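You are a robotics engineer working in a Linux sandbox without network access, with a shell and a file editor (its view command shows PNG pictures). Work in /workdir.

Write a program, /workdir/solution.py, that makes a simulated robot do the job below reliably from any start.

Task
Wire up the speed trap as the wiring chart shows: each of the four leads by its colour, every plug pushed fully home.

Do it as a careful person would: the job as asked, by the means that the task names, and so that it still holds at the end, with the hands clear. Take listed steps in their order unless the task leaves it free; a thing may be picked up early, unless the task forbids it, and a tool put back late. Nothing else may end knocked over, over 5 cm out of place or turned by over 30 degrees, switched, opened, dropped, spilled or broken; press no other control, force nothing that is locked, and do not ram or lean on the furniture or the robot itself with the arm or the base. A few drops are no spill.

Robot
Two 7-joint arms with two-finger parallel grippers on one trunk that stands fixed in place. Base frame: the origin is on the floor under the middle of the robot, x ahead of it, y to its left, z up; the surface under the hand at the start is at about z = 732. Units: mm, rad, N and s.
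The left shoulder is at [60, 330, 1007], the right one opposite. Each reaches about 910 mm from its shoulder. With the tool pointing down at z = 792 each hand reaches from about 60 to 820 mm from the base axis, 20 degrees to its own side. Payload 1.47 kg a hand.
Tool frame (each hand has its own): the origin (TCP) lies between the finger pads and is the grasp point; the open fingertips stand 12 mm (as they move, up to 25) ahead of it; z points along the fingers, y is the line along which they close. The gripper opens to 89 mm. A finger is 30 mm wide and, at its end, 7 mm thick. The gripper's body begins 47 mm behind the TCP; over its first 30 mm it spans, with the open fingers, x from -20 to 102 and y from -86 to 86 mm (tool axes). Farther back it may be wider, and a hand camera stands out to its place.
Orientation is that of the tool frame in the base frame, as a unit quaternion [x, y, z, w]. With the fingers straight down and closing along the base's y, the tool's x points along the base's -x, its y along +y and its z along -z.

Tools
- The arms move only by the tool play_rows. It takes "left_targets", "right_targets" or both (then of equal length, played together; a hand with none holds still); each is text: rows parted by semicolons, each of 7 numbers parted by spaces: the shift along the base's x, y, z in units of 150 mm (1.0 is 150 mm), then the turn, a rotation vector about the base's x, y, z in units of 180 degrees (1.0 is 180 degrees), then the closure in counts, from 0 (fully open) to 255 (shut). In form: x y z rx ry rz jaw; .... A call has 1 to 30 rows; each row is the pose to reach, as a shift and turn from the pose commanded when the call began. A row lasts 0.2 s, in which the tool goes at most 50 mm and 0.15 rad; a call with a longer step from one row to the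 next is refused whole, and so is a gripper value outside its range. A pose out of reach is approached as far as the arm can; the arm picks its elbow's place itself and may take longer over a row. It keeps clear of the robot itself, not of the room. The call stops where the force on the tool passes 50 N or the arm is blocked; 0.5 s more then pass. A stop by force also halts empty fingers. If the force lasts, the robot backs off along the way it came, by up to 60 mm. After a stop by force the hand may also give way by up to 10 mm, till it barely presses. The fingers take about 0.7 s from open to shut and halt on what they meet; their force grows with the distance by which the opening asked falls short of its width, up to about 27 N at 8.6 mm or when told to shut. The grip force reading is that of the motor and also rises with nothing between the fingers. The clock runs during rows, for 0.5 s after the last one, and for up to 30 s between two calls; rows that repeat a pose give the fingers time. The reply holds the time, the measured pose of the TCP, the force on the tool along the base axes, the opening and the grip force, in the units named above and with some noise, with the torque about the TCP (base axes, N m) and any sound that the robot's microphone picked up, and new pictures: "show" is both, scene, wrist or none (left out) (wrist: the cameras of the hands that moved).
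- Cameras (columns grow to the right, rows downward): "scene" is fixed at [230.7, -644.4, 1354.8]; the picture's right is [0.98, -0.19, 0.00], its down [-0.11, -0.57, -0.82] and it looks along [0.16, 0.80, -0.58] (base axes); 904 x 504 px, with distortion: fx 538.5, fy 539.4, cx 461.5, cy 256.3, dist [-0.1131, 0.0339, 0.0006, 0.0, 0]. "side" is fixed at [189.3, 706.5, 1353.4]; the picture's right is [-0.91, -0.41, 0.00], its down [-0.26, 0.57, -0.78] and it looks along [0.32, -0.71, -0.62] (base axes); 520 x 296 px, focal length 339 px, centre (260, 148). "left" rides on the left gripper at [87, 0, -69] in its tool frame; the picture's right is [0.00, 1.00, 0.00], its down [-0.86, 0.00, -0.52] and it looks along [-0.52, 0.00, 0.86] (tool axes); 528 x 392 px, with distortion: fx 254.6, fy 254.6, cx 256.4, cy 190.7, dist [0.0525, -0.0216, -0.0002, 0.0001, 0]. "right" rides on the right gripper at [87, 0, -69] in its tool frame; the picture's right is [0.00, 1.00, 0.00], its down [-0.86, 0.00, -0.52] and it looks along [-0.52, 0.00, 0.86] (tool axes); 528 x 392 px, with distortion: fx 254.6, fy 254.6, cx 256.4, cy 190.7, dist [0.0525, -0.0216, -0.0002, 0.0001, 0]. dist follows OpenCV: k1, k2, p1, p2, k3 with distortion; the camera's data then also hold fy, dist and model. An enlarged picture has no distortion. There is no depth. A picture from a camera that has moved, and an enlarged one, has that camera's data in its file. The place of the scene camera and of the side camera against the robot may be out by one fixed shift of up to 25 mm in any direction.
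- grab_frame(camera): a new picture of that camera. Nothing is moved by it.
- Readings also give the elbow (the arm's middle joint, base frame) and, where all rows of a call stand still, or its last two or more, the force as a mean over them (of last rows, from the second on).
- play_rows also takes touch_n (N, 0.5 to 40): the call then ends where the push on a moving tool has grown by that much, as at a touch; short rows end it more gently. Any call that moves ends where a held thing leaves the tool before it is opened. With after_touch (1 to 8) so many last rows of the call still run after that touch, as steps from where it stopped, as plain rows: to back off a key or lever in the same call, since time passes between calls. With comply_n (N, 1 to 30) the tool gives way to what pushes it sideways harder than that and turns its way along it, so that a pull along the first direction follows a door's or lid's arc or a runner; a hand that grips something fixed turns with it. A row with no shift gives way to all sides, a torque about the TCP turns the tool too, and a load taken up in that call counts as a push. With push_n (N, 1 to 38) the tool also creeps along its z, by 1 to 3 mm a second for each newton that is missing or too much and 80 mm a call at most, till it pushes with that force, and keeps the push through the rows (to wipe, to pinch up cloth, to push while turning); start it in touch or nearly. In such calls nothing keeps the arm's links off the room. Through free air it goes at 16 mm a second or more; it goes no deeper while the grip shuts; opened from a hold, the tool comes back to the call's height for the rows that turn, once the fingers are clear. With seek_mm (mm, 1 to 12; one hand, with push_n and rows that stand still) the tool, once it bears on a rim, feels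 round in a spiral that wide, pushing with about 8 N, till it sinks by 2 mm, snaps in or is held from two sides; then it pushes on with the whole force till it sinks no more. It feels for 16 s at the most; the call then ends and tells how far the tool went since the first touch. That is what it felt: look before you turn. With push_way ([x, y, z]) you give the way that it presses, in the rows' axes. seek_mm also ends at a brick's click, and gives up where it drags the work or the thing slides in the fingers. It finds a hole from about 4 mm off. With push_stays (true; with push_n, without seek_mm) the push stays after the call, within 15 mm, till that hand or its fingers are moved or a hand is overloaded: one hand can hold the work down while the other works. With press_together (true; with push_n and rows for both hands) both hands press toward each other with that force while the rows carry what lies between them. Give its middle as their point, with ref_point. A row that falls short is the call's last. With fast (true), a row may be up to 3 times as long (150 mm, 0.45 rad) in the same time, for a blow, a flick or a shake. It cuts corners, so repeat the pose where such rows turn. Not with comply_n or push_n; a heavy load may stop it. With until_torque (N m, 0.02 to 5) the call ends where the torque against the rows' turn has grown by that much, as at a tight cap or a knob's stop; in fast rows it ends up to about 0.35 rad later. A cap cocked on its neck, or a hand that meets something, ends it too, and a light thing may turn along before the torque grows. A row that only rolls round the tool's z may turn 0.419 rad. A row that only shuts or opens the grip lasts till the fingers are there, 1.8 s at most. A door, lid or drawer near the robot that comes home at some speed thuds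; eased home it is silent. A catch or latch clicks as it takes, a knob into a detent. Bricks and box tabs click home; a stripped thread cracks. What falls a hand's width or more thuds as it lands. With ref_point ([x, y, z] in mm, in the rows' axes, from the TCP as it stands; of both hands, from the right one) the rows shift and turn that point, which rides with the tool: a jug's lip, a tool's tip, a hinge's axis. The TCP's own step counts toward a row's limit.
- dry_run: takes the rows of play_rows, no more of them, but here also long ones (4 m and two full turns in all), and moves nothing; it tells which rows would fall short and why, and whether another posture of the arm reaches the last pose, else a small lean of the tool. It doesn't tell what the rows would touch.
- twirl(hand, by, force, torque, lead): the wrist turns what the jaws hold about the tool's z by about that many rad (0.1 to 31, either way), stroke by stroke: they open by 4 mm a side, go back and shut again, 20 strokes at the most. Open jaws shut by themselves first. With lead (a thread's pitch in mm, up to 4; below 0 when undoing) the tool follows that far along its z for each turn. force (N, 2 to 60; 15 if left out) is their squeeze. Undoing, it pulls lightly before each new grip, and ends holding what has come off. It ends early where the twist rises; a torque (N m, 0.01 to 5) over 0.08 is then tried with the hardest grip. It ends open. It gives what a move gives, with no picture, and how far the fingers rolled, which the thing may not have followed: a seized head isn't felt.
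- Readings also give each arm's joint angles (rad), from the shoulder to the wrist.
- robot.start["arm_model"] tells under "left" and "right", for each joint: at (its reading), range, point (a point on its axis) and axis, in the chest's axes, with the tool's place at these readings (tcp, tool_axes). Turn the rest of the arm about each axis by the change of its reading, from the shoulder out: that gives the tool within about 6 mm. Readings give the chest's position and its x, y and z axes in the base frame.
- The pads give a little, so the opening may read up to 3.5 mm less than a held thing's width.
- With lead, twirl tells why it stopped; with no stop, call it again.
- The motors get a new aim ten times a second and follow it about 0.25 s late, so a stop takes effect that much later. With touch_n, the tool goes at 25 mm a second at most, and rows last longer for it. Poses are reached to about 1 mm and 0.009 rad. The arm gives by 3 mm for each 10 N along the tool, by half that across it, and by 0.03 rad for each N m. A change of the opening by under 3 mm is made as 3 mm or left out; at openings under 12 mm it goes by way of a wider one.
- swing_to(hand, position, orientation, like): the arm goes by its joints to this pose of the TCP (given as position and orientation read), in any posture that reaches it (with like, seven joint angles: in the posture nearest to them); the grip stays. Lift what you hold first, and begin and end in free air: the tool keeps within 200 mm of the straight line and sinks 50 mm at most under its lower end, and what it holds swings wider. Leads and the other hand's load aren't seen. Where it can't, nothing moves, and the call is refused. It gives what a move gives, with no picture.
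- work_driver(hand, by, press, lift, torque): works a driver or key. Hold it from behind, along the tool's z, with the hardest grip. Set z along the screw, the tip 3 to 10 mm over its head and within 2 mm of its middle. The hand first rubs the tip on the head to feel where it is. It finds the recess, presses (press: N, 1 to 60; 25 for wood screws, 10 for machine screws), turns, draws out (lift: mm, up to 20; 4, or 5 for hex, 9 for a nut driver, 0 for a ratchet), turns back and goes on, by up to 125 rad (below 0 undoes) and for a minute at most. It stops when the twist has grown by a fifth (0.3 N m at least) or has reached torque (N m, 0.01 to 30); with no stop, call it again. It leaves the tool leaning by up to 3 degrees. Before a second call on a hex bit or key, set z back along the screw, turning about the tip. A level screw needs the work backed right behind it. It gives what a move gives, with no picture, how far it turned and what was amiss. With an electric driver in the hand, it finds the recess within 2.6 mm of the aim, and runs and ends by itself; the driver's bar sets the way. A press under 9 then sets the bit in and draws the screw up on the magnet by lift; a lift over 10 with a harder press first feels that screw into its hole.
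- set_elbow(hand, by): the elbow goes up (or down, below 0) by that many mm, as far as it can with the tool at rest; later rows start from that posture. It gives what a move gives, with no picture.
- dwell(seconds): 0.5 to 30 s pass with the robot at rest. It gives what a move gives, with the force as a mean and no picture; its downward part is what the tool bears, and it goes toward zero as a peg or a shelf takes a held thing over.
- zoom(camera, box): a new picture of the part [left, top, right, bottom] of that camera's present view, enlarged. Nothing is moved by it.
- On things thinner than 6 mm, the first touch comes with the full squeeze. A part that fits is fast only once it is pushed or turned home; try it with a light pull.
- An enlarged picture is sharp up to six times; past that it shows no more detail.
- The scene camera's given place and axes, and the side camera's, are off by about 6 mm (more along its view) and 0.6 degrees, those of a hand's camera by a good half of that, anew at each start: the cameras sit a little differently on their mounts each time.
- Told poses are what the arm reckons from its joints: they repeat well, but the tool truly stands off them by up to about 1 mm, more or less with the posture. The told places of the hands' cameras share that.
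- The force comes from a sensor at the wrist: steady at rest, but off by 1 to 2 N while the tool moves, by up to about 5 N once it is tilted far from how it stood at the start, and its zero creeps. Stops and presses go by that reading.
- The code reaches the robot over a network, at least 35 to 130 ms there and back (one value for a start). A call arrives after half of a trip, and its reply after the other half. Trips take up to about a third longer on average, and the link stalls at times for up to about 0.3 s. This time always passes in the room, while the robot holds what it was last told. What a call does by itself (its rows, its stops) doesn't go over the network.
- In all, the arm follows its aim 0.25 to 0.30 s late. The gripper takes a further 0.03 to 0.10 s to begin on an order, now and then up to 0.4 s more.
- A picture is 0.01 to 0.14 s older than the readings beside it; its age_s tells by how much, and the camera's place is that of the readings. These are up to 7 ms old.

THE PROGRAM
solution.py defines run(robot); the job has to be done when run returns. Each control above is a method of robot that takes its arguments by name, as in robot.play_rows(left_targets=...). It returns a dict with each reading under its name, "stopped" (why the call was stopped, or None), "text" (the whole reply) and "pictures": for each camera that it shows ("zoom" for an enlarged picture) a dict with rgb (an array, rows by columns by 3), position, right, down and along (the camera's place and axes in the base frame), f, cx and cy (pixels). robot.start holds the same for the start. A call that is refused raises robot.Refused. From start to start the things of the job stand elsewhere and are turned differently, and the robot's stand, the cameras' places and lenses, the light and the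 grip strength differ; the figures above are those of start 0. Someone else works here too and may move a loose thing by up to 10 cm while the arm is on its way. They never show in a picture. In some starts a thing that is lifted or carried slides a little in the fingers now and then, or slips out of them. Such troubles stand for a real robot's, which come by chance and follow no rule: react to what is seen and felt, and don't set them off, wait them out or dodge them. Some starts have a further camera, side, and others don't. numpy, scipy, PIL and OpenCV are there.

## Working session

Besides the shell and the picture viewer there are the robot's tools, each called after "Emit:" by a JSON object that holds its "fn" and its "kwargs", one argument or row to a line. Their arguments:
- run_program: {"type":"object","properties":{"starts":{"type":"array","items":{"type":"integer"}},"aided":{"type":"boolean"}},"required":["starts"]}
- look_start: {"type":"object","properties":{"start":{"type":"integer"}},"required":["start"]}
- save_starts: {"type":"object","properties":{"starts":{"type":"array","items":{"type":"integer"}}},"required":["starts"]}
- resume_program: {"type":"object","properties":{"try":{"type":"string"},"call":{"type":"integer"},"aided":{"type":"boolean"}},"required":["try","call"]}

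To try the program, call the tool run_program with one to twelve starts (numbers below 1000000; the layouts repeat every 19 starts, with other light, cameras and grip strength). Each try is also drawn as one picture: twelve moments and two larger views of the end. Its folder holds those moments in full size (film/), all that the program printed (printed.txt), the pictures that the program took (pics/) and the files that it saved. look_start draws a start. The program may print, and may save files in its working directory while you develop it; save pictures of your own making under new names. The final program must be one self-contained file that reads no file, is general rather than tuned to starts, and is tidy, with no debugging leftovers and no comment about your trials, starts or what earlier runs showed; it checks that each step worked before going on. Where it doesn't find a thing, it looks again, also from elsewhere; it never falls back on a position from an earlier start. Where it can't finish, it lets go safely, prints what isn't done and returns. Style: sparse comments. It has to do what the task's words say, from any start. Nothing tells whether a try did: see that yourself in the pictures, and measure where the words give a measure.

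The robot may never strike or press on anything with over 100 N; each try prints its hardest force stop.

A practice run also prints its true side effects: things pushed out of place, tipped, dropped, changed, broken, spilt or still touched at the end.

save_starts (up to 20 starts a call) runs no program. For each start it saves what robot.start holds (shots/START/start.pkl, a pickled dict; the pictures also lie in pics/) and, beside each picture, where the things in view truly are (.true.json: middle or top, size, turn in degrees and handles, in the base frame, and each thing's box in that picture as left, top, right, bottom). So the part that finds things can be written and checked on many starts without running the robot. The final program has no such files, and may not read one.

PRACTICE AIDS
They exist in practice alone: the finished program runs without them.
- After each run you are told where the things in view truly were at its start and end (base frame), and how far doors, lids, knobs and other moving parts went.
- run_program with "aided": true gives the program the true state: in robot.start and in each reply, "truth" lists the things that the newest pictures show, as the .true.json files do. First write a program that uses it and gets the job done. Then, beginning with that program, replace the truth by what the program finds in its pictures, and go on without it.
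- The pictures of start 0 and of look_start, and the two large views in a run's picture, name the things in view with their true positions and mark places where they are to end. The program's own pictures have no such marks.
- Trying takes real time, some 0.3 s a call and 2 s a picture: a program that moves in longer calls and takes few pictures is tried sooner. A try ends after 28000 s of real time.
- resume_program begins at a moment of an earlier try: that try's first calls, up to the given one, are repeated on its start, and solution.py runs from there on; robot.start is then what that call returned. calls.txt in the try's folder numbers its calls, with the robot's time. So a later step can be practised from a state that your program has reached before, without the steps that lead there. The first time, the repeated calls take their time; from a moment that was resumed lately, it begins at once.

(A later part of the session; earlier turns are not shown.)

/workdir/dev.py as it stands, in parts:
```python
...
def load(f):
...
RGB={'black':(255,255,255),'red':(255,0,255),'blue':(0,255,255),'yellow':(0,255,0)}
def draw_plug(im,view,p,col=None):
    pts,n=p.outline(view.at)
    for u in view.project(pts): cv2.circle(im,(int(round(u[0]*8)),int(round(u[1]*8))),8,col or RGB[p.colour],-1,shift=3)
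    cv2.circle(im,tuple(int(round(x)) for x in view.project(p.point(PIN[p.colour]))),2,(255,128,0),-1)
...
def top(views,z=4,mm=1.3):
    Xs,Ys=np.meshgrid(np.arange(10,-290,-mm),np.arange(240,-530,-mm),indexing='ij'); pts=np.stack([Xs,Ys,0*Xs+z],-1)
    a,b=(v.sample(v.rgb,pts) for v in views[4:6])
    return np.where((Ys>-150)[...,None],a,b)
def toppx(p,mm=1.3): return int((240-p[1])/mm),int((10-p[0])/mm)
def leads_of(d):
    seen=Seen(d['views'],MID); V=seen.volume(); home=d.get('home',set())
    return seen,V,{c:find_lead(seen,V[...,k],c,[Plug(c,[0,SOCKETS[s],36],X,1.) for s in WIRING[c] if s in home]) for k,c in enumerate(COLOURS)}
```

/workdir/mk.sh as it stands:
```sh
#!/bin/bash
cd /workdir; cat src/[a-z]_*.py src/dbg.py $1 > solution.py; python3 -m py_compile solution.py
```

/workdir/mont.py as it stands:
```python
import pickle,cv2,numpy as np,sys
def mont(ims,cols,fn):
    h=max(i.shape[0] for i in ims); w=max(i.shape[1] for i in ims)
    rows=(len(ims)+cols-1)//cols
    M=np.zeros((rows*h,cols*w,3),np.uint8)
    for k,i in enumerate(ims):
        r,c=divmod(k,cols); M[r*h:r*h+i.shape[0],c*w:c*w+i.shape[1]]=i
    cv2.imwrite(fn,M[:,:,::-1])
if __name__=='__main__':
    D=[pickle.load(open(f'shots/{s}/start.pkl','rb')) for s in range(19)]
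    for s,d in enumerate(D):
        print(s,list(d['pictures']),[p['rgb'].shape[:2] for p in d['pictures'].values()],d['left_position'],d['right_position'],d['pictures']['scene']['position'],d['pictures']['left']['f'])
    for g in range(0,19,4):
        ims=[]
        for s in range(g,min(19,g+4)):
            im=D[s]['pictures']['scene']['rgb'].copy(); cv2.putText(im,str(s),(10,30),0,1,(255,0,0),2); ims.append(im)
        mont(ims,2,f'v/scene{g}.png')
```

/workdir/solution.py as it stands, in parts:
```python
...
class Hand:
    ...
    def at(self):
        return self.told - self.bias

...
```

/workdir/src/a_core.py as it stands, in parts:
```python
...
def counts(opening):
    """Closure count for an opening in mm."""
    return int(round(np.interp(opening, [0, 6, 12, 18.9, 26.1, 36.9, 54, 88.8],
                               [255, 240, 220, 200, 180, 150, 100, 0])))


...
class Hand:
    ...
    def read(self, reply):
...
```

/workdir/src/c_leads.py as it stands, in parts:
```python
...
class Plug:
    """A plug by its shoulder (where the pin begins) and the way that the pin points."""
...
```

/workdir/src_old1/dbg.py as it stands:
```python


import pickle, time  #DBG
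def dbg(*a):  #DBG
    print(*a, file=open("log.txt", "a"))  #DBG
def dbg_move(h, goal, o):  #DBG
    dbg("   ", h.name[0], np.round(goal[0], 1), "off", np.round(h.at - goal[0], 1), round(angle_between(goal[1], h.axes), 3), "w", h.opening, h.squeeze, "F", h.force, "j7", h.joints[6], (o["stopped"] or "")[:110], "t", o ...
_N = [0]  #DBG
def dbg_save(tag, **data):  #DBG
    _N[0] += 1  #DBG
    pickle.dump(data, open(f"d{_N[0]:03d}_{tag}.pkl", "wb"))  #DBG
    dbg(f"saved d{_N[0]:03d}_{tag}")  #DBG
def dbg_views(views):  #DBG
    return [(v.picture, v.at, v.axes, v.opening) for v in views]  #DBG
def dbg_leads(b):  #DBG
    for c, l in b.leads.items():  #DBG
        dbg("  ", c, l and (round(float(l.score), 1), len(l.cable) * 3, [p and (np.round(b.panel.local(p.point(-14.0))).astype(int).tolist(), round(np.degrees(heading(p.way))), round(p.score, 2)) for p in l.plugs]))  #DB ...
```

View /workdir/v/a.png

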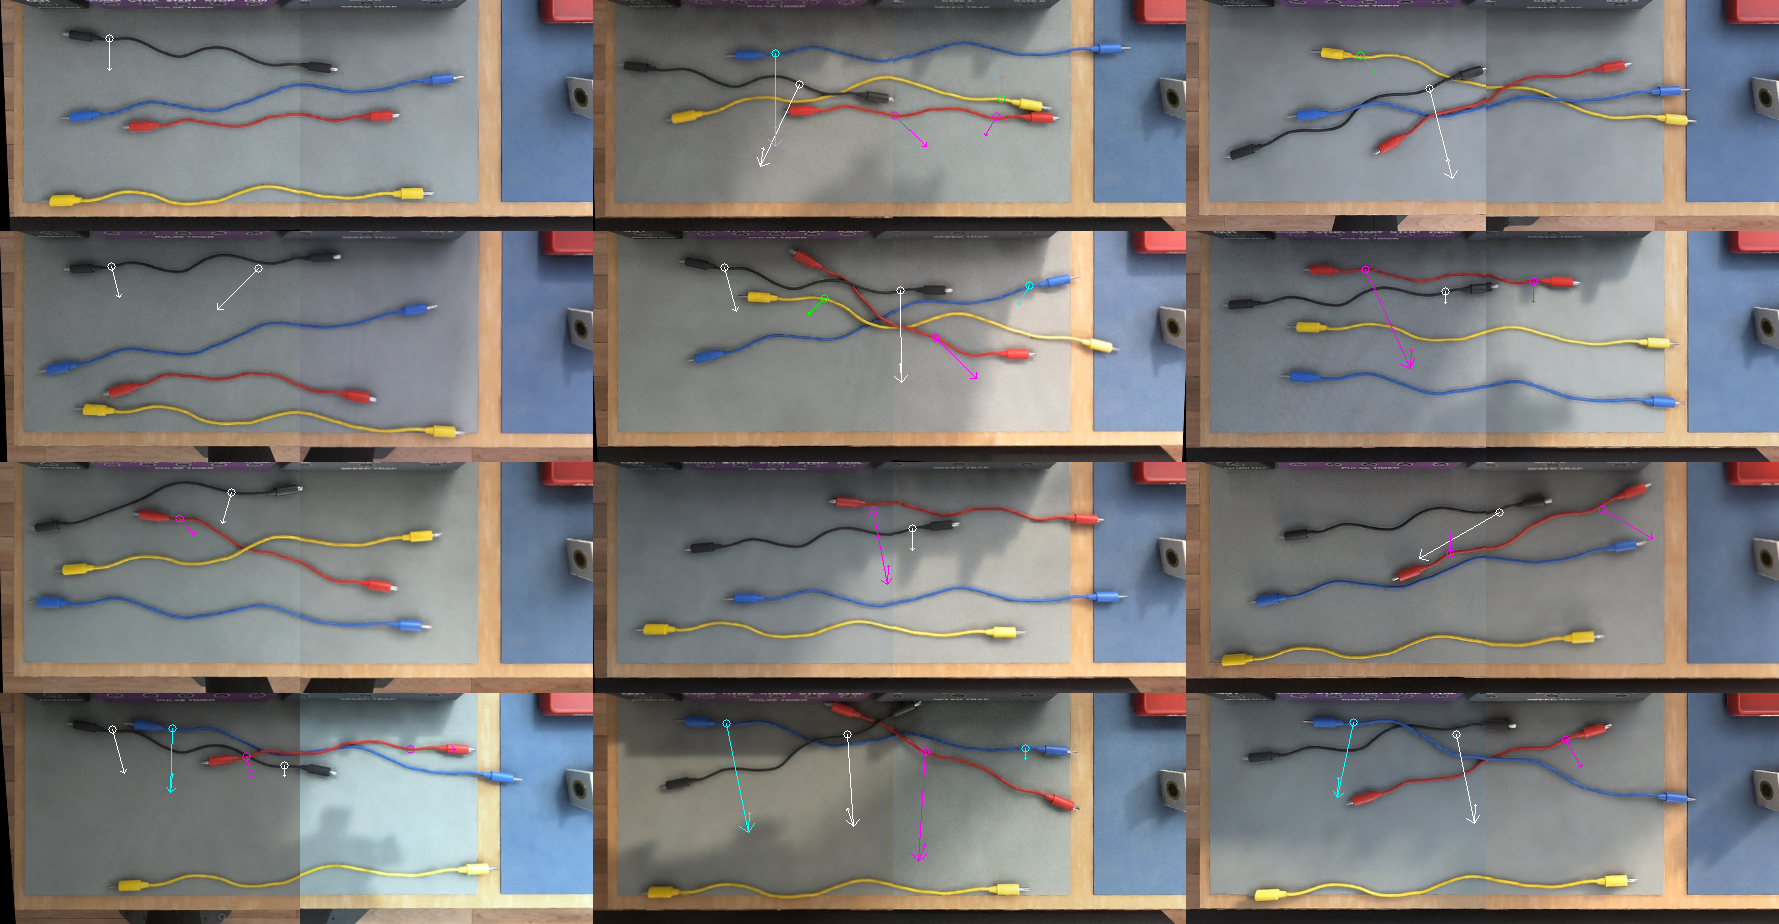

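```bash
cd /workdir && ./mk.sh && grep -n "fall short" -r runs/004_start0/*.txt runs/003_start3/*.txt | head -3 | cut -c1-300
```

```text
runs/003_start3/printed.txt:31:{'stopped': None, 'text': 'left hand would fall short: row 3, 4 (row 3: joint 7 at its end (1 is at the shoulder); short by 1.0 mm and 0.279 rad; no clear posture reaches the last pose from here)', 'left hand would fall short': 'row 3, 4 (row 3: joint 7 at its end (1 i
```

Emit:
{"fn": "run_program", "kwargs": {
  "starts": [0,8]
}}

```text
start 0: the program ran to its end; ended at 698 s after 459 calls; force stops 0; side effects: none; picture: runs/010_start0/film.png
truly, at the start (base frame, mm): yellow lead middle [226.0, 54.0, 735.0]; yellow plug middle [222.0, 282.0, 738.0], turned 8.0 degrees; yellow plug middle [231.0, -174.0, 738.0], turned 20.0 degrees; blue lead middle [354.0, 22.0, 735.0]; blue plug middle [330.0, 257.0, 738.0], turned 11.0 degrees; blue plug middle [378.0, -213.0, 738.0], turned 12.0 degrees; red lead middle [324.0, 23.0, 735.0]; red plug middle [318.0, 178.0, 738.0], turned 177.0 degrees; red plug middle [331.0, -133.0, 738.0], turned 107.0 degrees; black lead middle [414.0, 101.0, 735.0]; black plug middle [434.0, 255.0, 738.0], turned 145.0 degrees; black plug middle [393.0, -54.0, 738.0], turned 19.0 degrees
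truly, at the end (base frame, mm): yellow lead middle [311.0, 25.0, 743.0]; yellow plug middle [227.0, 235.0, 738.0], turned 16.0 degrees; yellow plug middle [458.0, -118.0, 768.0], turned -84.0 degrees; blue lead middle [347.0, -29.0, 742.0]; blue plug middle [317.0, 203.0, 738.0], turned 4.0 degrees; blue plug middle [458.0, -198.0, 768.0], turned 80.0 degrees; red lead middle [372.0, 1.0, 757.0]; red plug middle [456.0, 38.0, 769.0], turned -95.0 degrees; red plug middle [456.0, -43.0, 768.0], turned -83.0 degrees; black lead middle [371.0, 236.0, 762.0]; black plug middle [456.0, 280.0, 768.0], turned -90.0 degrees; black plug middle [455.0, 206.0, 769.0], turned 130.0 degrees; new coil middle [360.0, -400.0, 755.0], turned -82.0 degrees; clamp nut middle [464.0, -620.0, 804.0], turned -90.0 degrees; scrap tray middle [500.0, -400.0, 746.0], turned -90.0 degrees; clamp bridge middle [510.0, -620.0, 802.0], turned -90.0 degrees
['timer START', 'timer STOP']

start 8: the program ran to its end; ended at 535 s after 346 calls; force stops 0; side effects: none; picture: runs/010_start8/film.png
truly, at the start (base frame, mm): yellow lead middle [284.0, 12.0, 735.0]; yellow plug middle [298.0, 240.0, 738.0], turned 3.0 degrees; yellow plug middle [271.0, -216.0, 738.0], turned 16.0 degrees; blue lead middle [390.0, 54.0, 735.0]; blue plug middle [351.0, 287.0, 738.0], turned 15.0 degrees; blue plug middle [429.0, -179.0, 738.0], turned 180.0 degrees; red lead middle [335.0, 51.0, 735.0]; red plug middle [323.0, 204.0, 738.0], turned -167.0 degrees; red plug middle [316.0, -103.0, 738.0], turned -7.0 degrees; black lead middle [488.0, 99.0, 735.0]; black plug middle [480.0, 255.0, 738.0], turned 156.0 degrees; black plug middle [495.0, -56.0, 738.0], turned 29.0 degrees
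truly, at the end (base frame, mm): yellow lead middle [402.0, 0.0, 748.0]; yellow plug middle [508.0, 122.0, 768.0], turned -143.0 degrees; yellow plug middle [508.0, -118.0, 768.0], turned 80.0 degrees; blue lead middle [403.0, -59.0, 748.0]; blue plug middle [508.0, 80.0, 768.0], turned -89.0 degrees; blue plug middle [508.0, -198.0, 768.0], turned -91.0 degrees; red lead middle [422.0, 2.0, 755.0]; red plug middle [506.0, 38.0, 768.0], turned -99.0 degrees; red plug middle [506.0, -43.0, 768.0], turned 59.0 degrees; black lead middle [422.0, 236.0, 759.0]; black plug middle [506.0, 280.0, 768.0], turned -89.0 degrees; black plug middle [506.0, 206.0, 768.0], turned 90.0 degrees; new coil middle [410.0, -400.0, 755.0], turned -82.0 degrees; scrap tray middle [550.0, -400.0, 746.0], turned -90.0 degrees; wiring chart middle [833.0, 31.0, 923.0], turned -89.0 degrees
[]
```

```bash
cd /workdir && cat > sm.sh <<'E'
#!/bin/bash
# brief log of a run
grep -E "^(PLUG|SLIDE|TROUBLE|  (close|touch|contact|pushed|held|seat)|saved.*survey)" $1/log.txt | sed 's/saved \(d[0-9]*\)_survey/\n\1/; s/np.float64//g' | tr '\n' '~' | sed 's/~~/\n/g; s/~/ ;/g; s/  */ /g' | cut -c1-${2:-330}; echo
E
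chmod +x sm.sh; ./sm.sh runs/010_start0; ./sm.sh runs/010_start8
cat > film.py <<'E'
exec(open('dev.py').read())
import os
run=sys.argv[1]; sel=sys.argv[2:]
ims=[]
for f in sorted(glob.glob(run+'/d*_survey.pkl')):
    n=os.path.basename(f)[:4]
    if sel and str(int(n[1:])) not in sel: continue
    d=load(f); im=top(d['views']).copy()
    try:
        for c,(cable,plugs,homed) in pickle.load(open(f.replace('survey','leads'),'rb')).items():
            v=d['views'][4:6]
            for p in cable[::2]:
                w=v[0] if p[1]>-150 else v[1]; q=w.at+(p-w.at)*(w.at[2]-4)/(w.at[2]-p[2])
                cv2.circle(im,toppx(q),0,RGB[c],-1)
            for p in plugs[homed:]:
                if p: cv2.circle(im,toppx(p['shoulder']),3,RGB[c],1)
    except FileNotFoundError: pass
    cv2.putText(im,n,(540,20),0,.5,(255,255,255),1); ims.append(im)
mont(ims,3,'v/a.png')
E
python3 film.py runs/010_start0
```

```text
 ;d001 ;SLIDE battery OUT left 6 [-39. 97. 28.] [[-42.0, 0.0, 0.0]] ; touch 0.2
d002 ;PLUG battery OUT left ; close [ 0. -1. 2.] [-90.9 133.4 8.3] [-0.29 0.96 0. ] 1.2 ; touch 2.9 [0.2 0.3 0. ] ; contact [-9.2 0. 0.6] ; pushed [ 2.3 -0.1 2.3] snap
d006 ;SLIDE timer POWER left 4 [-106. -53. 28.] [[14.0, 24.0, 0.0]] ; touch 0.4
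d007 ;SLIDE timer POWER left 2 [-99. -32. 28.] [[14.0, 4.0, 0.0]] ; touch -0.0
d008 ;SLIDE timer POWER left 3 [-92. -22. 28.] [[0.0, 15.0, 0.0]] ; touch -0.2
d009 ;SLIDE timer POWER left 3 [-96. -9. 28.] [[0.0, 15.0, 0.0]] ; touch -0.1
d010 ;SLIDE timer POWER left 3 [-105. 13. 28.] [[0.0, 15.0, 0.0]] ; touch -0.2
d011 ;SLIDE timer POWER left 4 [-117. 32. 28.] [[-4.0, 14.0, 0.0]] ; touch -0.0
d012 ;PLUG timer POWER left ; close [0.2 0.4 0.7] [-86.4 -17.5 7. ] [ 0.55 -0.83 0.12] 1.07 ; touch 0.7 [ 0. -0.6 -0.8] ; contact [-10. -0.4 -0.3] ; pushed [ 2.1 -0.5 1.1] snap
d016 ;PLUG trap COIL right ; close [-0.6 0.8 -0.2] [-140. -254.5 6. ] [ 0.05 -1. 0.06] 1.0 ; touch 0.1 [ 0.8 -0.2 -0.5] ; contact [-9.8 0.4 -0.4] ; pushed [2.3 0.3 0.1] snap
d020 ;SLIDE timer COIL left 7 [-160. 23. 28.] [[-14.0, -24.0, 0.0]] ; touch -0.0
d021 ;PLUG timer COIL left ; close [-0.3 -0.5 0.2] [-170.2 34.8 6.4] [0.1 0.99 0.07] 1.0 ; touch 0.7 [ 0. -0.8 -0.3] ; contact [-9. -0.4 -0. ] ; pushed [ 1.4 -0.9 0.8] snap
d025 ;PLUG trap GATE A right ; close [-0.6 0.8 -0.9] [-240.5 -293.4 5.4] [ 0.03 -1. 0.06] 1.0 ; touch -0.2 [-0.5 -0.1 -0.1] ; contact [-11.8 0.8 -0.3] ; pushed [2.5 0.9 0.9] snap
d029 ;PLUG trap GATE B right ; close [-0.6 1.1 0.9] [ -93.4 -330.4 6.3] [ 0.08 -1. 0.06] 0.99 ; touch 0.1 [-0.1 0.7 -0.8] ; contact [-12.7 0.4 -0.8] ; pushed [ 1.2 0.7 -0.1] snap
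d033 ;PLUG timer START left ; close [ 0.3 -0.1 0. ] [-242.1 111.6 6.6] [-0.25 0.97 0.04] 1.0 ;TROUBLE the left hand fell short
d035 ;PLUG timer START left ; close [ 0.6 -0.9 0.5] [-242. 111.1 6.7] [-0.25 0.97 0.05] 1.0 ;TROUBLE the left hand fell short
d037 ;PLUG timer START left ; close [ 0.2 -0.4 -0.7] [-241.9 111.2 6.7] [-0.25 0.97 0.07] 1.0 ;TROUBLE the left hand fell short
d039 ;PLUG timer START left ; close [ 0.3 -0.6 -0.2] [-241.8 111. 7.3] [-0.25 0.97 0.05] 1.0 ;TROUBLE the left hand fell short
d041 ;PLUG timer START left ; close [ 0.3 -1. 0.3] [-241.9 110.9 7.1] [-0.25 0.97 0.06] 1.0 ;TROUBLE the left hand fell short
d043 ;PLUG timer START left ; close [ 0.8 -1.6 1.7] [-241.4 110.2 8.4] [-0.25 0.97 0.04] 1.0 ;TROUBLE the left hand fell short
d045 ;PLUG timer START left ; close [ 0.6 -0.9 0.1] [-241.7 110.9 7.3] [-0.25 0.97 0.06] 1.0 ;TROUBLE the left hand fell short
d047 ;PLUG timer START left ; close [ 0.6 -0.9 0.6] [-241.9 111.1 7.1] [-0.25 0.97 0.05] 1.0 ;TROUBLE the left hand fell short ;

 ;d001 ;SLIDE battery OUT left 6 [-37. 95. 28.] [[-41.0, -11.0, 0.0]] ; touch -0.9
d002 ;PLUG battery OUT left ; close [-2. 0.5 -0.5] [-94.6 122.1 5.1] [-0.37 0.93 0.05] 1.07 ; touch -0.3 [0.2 0.4 0.1] ; contact [-8.5 -0.5 -1.3] ; pushed [ 2.3 -0.2 -0.7] snap
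d006 ;SLIDE timer POWER left 2 [-83. -52. 28.] [[-4.0, 14.0, 0.0]] ; touch -1.0
d007 ;SLIDE timer POWER left 2 [-89. -36. 28.] [[0.0, 15.0, 0.0]] ; touch -0.9
d008 ;SLIDE timer POWER left 2 [-94. -22. 28.] [[0.0, 15.0, 0.0]] ; touch -0.8
d009 ;PLUG timer POWER left ; close [-0.6 0.7 1.1] [-75.1 -39. 6.4] [ 0.6 -0.79 0.1 ] 1.1 ; touch -0.3 [ 0.2 0. -1.3] ; contact [-11.8 -0.6 -0.5] ; pushed [-0.7 -0.5 -0.4] snap
d013 ;PLUG trap COIL right ; close [-1.8 0.4 0.8] [-205.3 -226.1 5.1] [-0.15 -0.99 0.07] 1.0 ; touch -0.7 [ 0.5 -0. -0.3] ; contact [-8.6 1.3 -1. ] ; pushed [ 2.4 1.7 -0.4] snap
d017 ;PLUG timer COIL left ; close [-0.8 -1.7 2.1] [-193.2 55.1 7.2] [-0.31 0.95 0.06] 1.0 ; touch -0.5 [ 0.6 -0.2 -2.3] ; contact [-9. -0.2 -0.8] ; pushed [ 1.2 -0.8 -0. ] snap
d021 ;PLUG trap GATE A right ; close [-1.9 1.7 1.1] [-249.7 -335.5 6.3] [-0.05 -1. 0.05] 1.0 ; touch -0.9 [ 0.7 0.1 -1.8] ; contact [-14. 0.4 -0. ] ; pushed [ 2.2 0.8 -1.2] snap
d025 ;PLUG trap GATE B right ; close [-1.2 0.7 -0.8] [ -91.8 -299.8 5.8] [ 0.17 -0.98 0.06] 1.0 ; touch -0.4 [ 0.4 -0.3 -0.7] ; contact [-11.7 0.1 -1.5] ; pushed [ 1.8 0.5 -1.2] snap
d029 ;PLUG timer START left ; close [-0.9 -1.6 2.4] [-222.7 110.9 7.2] [-0.05 1. 0.05] 1.0 ; touch -0.2 [ 0.7 -0.2 -1.9] ; contact [-12.9 -0.4 -0.8] ; pushed [ 1. -0.4 -0.8] snap
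d033 ;SLIDE timer STOP left 4 [-158. 41. 28.] [[-14.0, -24.0, 0.0]] ; touch -0.7
d034 ;PLUG timer STOP left ; close [-1. -1.2 1.8] [-173.9 54.3 7.4] [-0.07 1. 0.06] 1.0 ; touch -0.5 [-0.2 -0.3 -2.5] ; contact [-13.4 0.2 -0.9] ; pushed [ 0.5 -0.9 -0.8] snap
d038 ;
```

View /workdir/v/a.png

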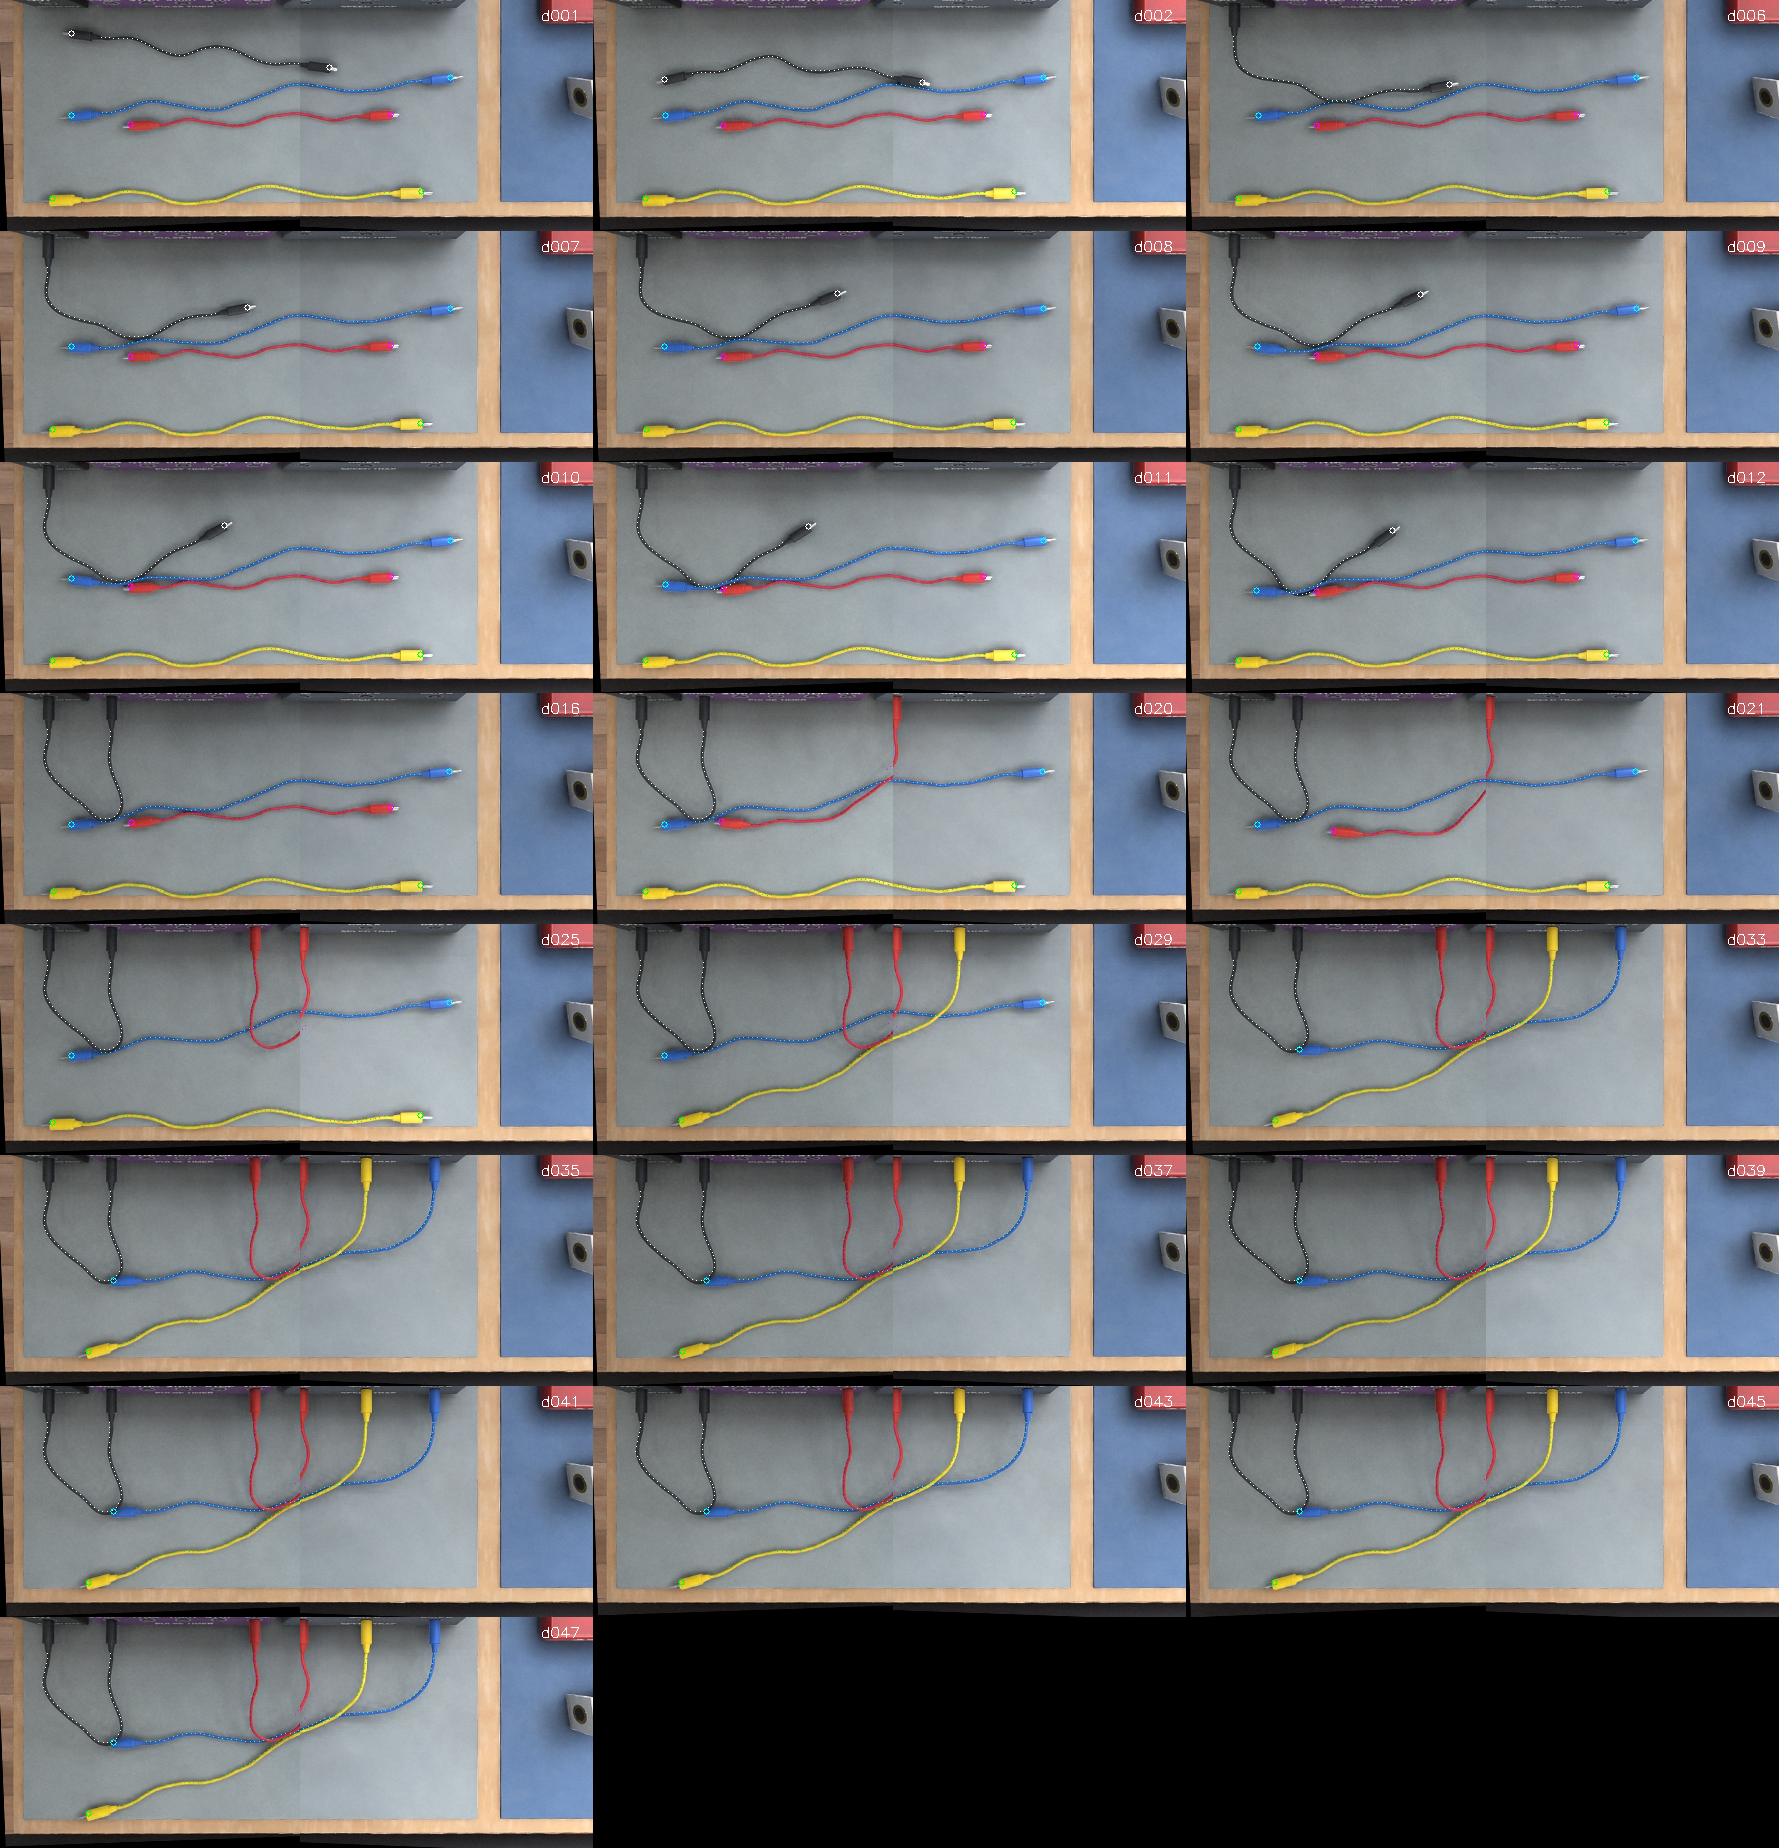

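```bash
cd /workdir && grep -A6 "room timer POWER" runs/010_start0/log.txt | grep -E "room|dry" | head -9 | cut -c1-330; grep -A14 "room timer START" runs/010_start0/log.txt | head -12 | cut -c1-330; ls -la --time-style=full-iso runs/010_start*/d0{01,38,47}_survey.pkl | cut -c30-; sed -n '1,3p;100,135p' runs/010_start8/calls.txt | cut -c1-110
```

```text
  room timer POWER 4.6 0
    dry right [-23.  84.  56.] {'right hand would fall short': 'row 4 (row 4: the arm would meet the other arm; short by 188.0 mm and 1.257 rad; no clear posture reaches the last pose from here; it does with the tool turned by [-0.192, -0.192, 0.0] rad about the base axes)'}
    dry left [-81.  97.  28.] {}
  room timer POWER -5.0 0
    dry left [-92. -29.  28.] {}
  room timer POWER 12.1 0
    dry right [-23.  84.  56.] {'right hand would fall short': 'row 1, 2, 3, 4 (row 1: the arm would meet the other arm; short by 12.0 mm and 0.035 rad; no clear posture reaches the last pose from here; it does with the tool turned by [0.0, -0.262, 0.0] rad about the base axes)'}
    dry left [-85. -28.  28.] {}
  room timer POWER 12.9 0
  room timer START 31.4 0
    dry left [-23.   0.  56.] {}
PLUG timer START left
    l [-167.3  121.4  165. ] off [-0.   0.7  0.2] 0.006 w 20.4 0.1 F [ 0.0995577  -0.50008826  0.1       ] j7 -1.66  t 535.1 
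    r [-150.9 -561.1  287.5] off [ 0.6 -0.3  0.4] 0.002 w 88.8 0.1 F [ 0.19956577 -0.20043329 -0.3       ] j7 -2.482  t 535.1 
    l [-239.7  102.1   85. ] off [-0.3 -0.3 -0.5] 0.006 w 20.4 0.0 F [-0.15050411 -0.5698671  -0.55      ] j7 -1.634  t 537.3 
saved d034_close
  close [ 0.3 -0.1  0. ] [-242.1  111.6    6.6] [-0.25  0.97  0.04] 1.0
    l [-239.6  101.9   40.1] off [-0.3 -0.1 31.6] 0.003 w 20.4 0.1 F [-0.19982302  0.20017682  0.3       ] j7 -1.628  t 538.4 
    l [-239.8  101.8  200. ] off [0.3 0.2 0.6] 0.002 w 20.4 0.1 F [ 0.09964616 -0.40008829 -0.2       ] j7 -1.707  t 540.0 
TROUBLE the left hand fell short
    l [-194.7    7.7  288.1] off [ 0.2 -0.  -0.7] 0.003 w 88.5 0.2 F [ 0.12961076 -0.44011481  0.14      ] j7 -3.051  t 543.8 
558 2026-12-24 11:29:47.100550801 +0000 runs/010_start0/d001_survey.pkl
641 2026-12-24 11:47:20.448881485 +0000 runs/010_start0/d047_survey.pkl
558 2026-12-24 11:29:54.104550801 +0000 runs/010_start8/d001_survey.pkl
668 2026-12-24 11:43:35.060550801 +0000 runs/010_start8/d038_survey.pkl
1 3.3 s play_rows
2 5.3 s play_rows
3 5.4 s grab_frame
100 164.1 s play_rows
101 165.7 s play_rows
102 168.6 s play_rows
103 170.2 s play_rows
104 171.4 s play_rows
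105 173.0 s play_rows
106 176.0 s play_rows
107 176.1 s zoom
108 176.2 s zoom
109 178.0 s play_rows
110 178.1 s zoom
111 178.2 s zoom
112 179.8 s play_rows
113 179.9 s zoom
114 179.9 s zoom
115 188.8 s dry_run
116 189.7 s dry_run
117 192.3 s play_rows
118 193.9 s play_rows
119 196.9 s play_rows
120 198.5 s play_rows
121 199.8 s play_rows
122 201.2 s play_rows
123 203.4 s play_rows
124 203.5 s zoom
125 203.6 s zoom
126 205.4 s play_rows
127 205.5 s zoom
128 205.5 s zoom
129 207.2 s play_rows
130 207.2 s zoom
131 207.3 s zoom
132 216.2 s dry_run
133 216.3 s dry_run
134 218.7 s play_rows
135 221.2 s play_rows
```

```bash
cd /workdir && grep -nE " 53[5-9]\.[0-9] s" runs/010_start0/calls.txt; cat > e7.py <<'E'


def run(robot):
    def show(tag,o): print(tag, o['left_position'], o['left_joint angles'], o['left_elbow'], o['stopped'], [l for l in o['text'].split('\n') if not l.startswith(('right','chest','clock','left_'))])
    show('start',robot.start)
    j=counts(20)
    print(robot.dry_run(left_targets=f'0 0 {-45/150} 0 0 0 {j}')['text'])
    show('down',robot.play_rows(left_targets=f'0 0 {-25/150} 0 0 0 {j};0 0 {-45/150} 0 0 0 {j}'))
    for by in (60,-120):
        o=robot.set_elbow(hand='left',by=by); show(f'elbow {by}',o)
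        print(robot.dry_run(left_targets=f'0 0 {(760-o["left_position"][2])/150} 0 0 0 {j}')['text'])
E
cat src/a_core.py src/dbg.py e7.py > solution.py; python3 - <<'E'
import pickle,numpy as np
d=pickle.load(open('/workdir/shots/0/start.pkl','rb'))
for j in d['arm_model']['left']['joints'] if 'joints' in d['arm_model']['left'] else d['arm_model']['left'].items(): print(j)
E
```

```text
342:342 535.1 s play_rows
343:343 535.2 s zoom
344:344 537.3 s play_rows
345:345 537.4 s zoom
346:346 538.4 s play_rows
('at', [1.31476, -0.78156, -0.7004, 2.10347, -0.47438, 1.67429, -2.41903])
('range', [[-3.05433, 3.05433], [-2.02458, 2.05949], [-3.05433, 3.05433], [-0.05236, 3.15905], [-3.05433, 3.05433], [-1.65806, 3.10669], [-3.05433, 3.05433]])
('point', [[60.0, 330.0, 0.0], [60.0, 330.0, 0.0], [7.7, 529.6, 208.0], [47.7, 510.6, 236.3], [321.3, 316.7, 340.3], [321.3, 316.7, 340.3], [378.3, 266.4, 243.3]])
('axis', [[0.0, 0.0, -1.0], [0.9674, 0.2533, 0.0], [0.1784, -0.6814, -0.7099], [0.6237, 0.6363, -0.454], [-0.7462, 0.6576, -0.1035], [0.6611, 0.7503, 0.0004], [-0.0003, -0.0002, 1.0]])
('slides', [False, False, False, False, False, False, False])
('tcp', [378.4, 266.5, 93.5])
('tool_axes', [[-1.0, -0.0002, -0.0003], [-0.0002, 1.0, 0.0002], [0.0003, 0.0002, -1.0]])
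```

Emit:
{"fn": "resume_program", "kwargs": {
  "try": "010_start0",
  "call": 345
}}

```text
start 0: the program ran to its end; ended at 540 s after 6 calls; force stops 0; side effects: none; picture: runs/011_start0/film.png
truly, at the start (base frame, mm): yellow lead middle [226.0, 54.0, 735.0]; yellow plug middle [222.0, 282.0, 738.0], turned 8.0 degrees; yellow plug middle [231.0, -174.0, 738.0], turned 20.0 degrees; blue lead middle [354.0, 22.0, 735.0]; blue plug middle [330.0, 257.0, 738.0], turned 11.0 degrees; blue plug middle [378.0, -213.0, 738.0], turned 12.0 degrees; red lead middle [324.0, 23.0, 735.0]; red plug middle [318.0, 178.0, 738.0], turned 177.0 degrees; red plug middle [331.0, -133.0, 738.0], turned 107.0 degrees; black lead middle [414.0, 101.0, 735.0]; black plug middle [434.0, 255.0, 738.0], turned 145.0 degrees; black plug middle [393.0, -54.0, 738.0], turned 19.0 degrees
truly, at the end (base frame, mm): yellow lead middle [311.0, 25.0, 743.0]; yellow plug middle [227.0, 235.0, 738.0], turned 16.0 degrees; yellow plug middle [458.0, -118.0, 768.0], turned -84.0 degrees; blue lead middle [347.0, -29.0, 742.0]; blue plug middle [317.0, 203.0, 738.0], turned 4.0 degrees; blue plug middle [458.0, -198.0, 768.0], turned 80.0 degrees; red lead middle [372.0, 1.0, 757.0]; red plug middle [456.0, 38.0, 769.0], turned -95.0 degrees; red plug middle [456.0, -43.0, 768.0], turned -83.0 degrees; black lead middle [371.0, 236.0, 762.0]; black plug middle [456.0, 280.0, 768.0], turned -90.0 degrees; black plug middle [455.0, 206.0, 769.0], turned 130.0 degrees; new coil middle [360.0, -400.0, 755.0], turned -82.0 degrees; clamp nut middle [464.0, -620.0, 804.0], turned -90.0 degrees; scrap tray middle [500.0, -400.0, 746.0], turned -90.0 degrees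; clamp bridge middle [510.0, -620.0, 802.0], turned -90.0 degrees
start [229.1, 223.4, 816.4] [2.704, 1.663, -1.888, 3.026, 1.264, 1.703, -1.634] [-184.1, 159.9, 996.0] None ['3.01 times; it has an f, cx and cy of its own']
left hand would fall short: row 1 (row 1: the arm would meet the robot's body; short by 31.0 mm and 0.0 rad; another posture of the arm reaches the last pose)
down [228.9, 223.3, 802.9] [2.735, 1.653, -1.815, 3.046, 1.335, 1.676, -1.627] [-189.1, 167.0, 996.0] None ["left hand out of reach, approached as far as the arm can: row 1 (row 1: the arm would meet the robot's body; short by 11.0 mm and 0.0 rad)", "left joints allow a turn about the tool's z of: [0.175, -4.712]"]
elbow 60 [229.1, 223.5, 803.1] [2.735, 1.655, -1.817, 3.047, 1.335, 1.676, -1.625] [-189.0, 167.9, 995.0] None ['left hand out of reach, approached as far as the arm can: row 1']
left hand would fall short: row 1 (row 1: the arm would meet the robot's body; short by 43.0 mm and 0.0 rad; another posture of the arm reaches the last pose)
elbow -120 [229.4, 223.5, 803.2] [2.648, 2.028, -1.742, 3.032, 1.454, 2.04, -1.684] [-150.0, 158.1, 885.7] None []
left hand would fall short: row 1 (row 1: the arm would meet the robot's body; short by 34.0 mm and 0.0 rad; another posture of the arm reaches the last pose)
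```

```bash
cd /workdir && cat > t6.py <<'E'
exec(open('dev.py').read())
ims=[]
for f in sorted(glob.glob(sys.argv[1]+'/d*_h[eo][lm][de].pkl'))[:int(sys.argv[2])]:
    d=load(f); v=d['views'][0]; at,ax=d['pose']; im=v.rgb.copy()
    p=Plug(d['colour'],at+ax@[-GRIP_BACK,0,GRIP_DEPTH],-ax[:,0]); draw_plug(im,v,p)
    ims.append(cv2.resize(im,None,fx=.72,fy=.72,interpolation=cv2.INTER_AREA))
mont(ims,4,'v/a.png')
E
python3 t6.py runs/010_start8 16
```

```text
(no output)
```

View /workdir/v/a.png

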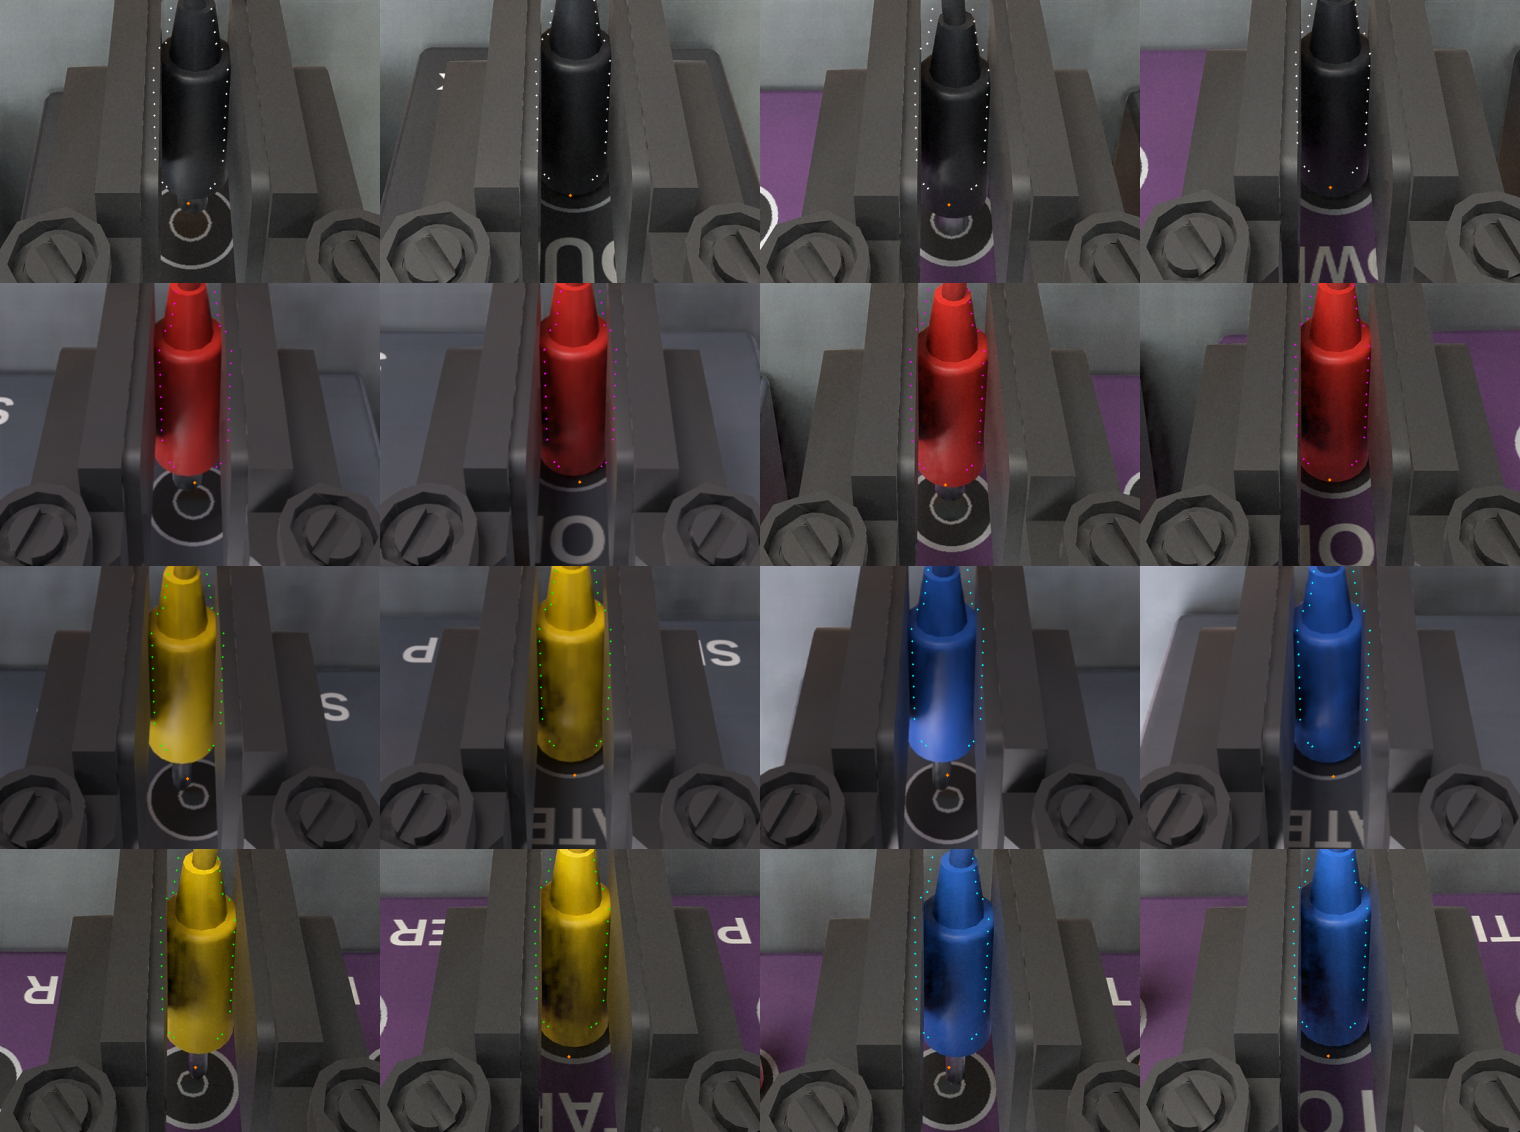

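```bash
cd /workdir && cat > t7.py <<'E'
exec(open('dev.py').read())
import cProfile,pstats
cv2.setNumThreads(1)
d=load('runs/010_start8/d006_survey.pkl')
cProfile.run('leads_of(d)','/tmp/p'); pstats.Stats('/tmp/p').sort_stats('cumtime').print_stats(16)
E
OMP_NUM_THREADS=1 python3 t7.py | grep -E "^ +[0-9]" | cut -c1-130
```

```text
         1444119 function calls (1444071 primitive calls) in 7.636 seconds
        1    0.000    0.000    7.636    7.636 {built-in method builtins.exec}
        1    0.001    0.001    7.636    7.636 <string>:1(<module>)
        1    0.001    0.001    7.635    7.635 <string>:31(leads_of)
        4    0.001    0.000    5.553    1.388 /workdir/src/c_leads.py:302(find_lead)
        4    0.012    0.003    4.444    1.111 /workdir/src/c_leads.py:195(find_plugs)
      171    0.008    0.000    2.999    0.018 /workdir/src/c_leads.py:124(likeness)
      210    1.064    0.005    2.978    0.014 /workdir/src/c_leads.py:113(mean)
      117    0.011    0.000    2.965    0.025 /workdir/src/c_leads.py:171(search)
       54    0.002    0.000    2.571    0.048 /workdir/src/c_leads.py:182(settle)
       54    0.165    0.003    1.891    0.035 /workdir/src/c_leads.py:138(refine)
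     2556    0.015    0.000    1.883    0.001 /workdir/src/a_core.py:150(sample)
     2556    1.438    0.001    1.578    0.001 /workdir/src/a_core.py:112(project)
        1    0.528    0.528    1.247    1.247 /workdir/src/c_leads.py:96(volume)
     1296    0.143    0.000    0.984    0.001 /workdir/src/c_leads.py:66(outline)
        1    0.001    0.001    0.834    0.834 /workdir/src/c_leads.py:91(__init__)
        6    0.086    0.014    0.819    0.137 /workdir/src/c_leads.py:31(colour_scores)
```

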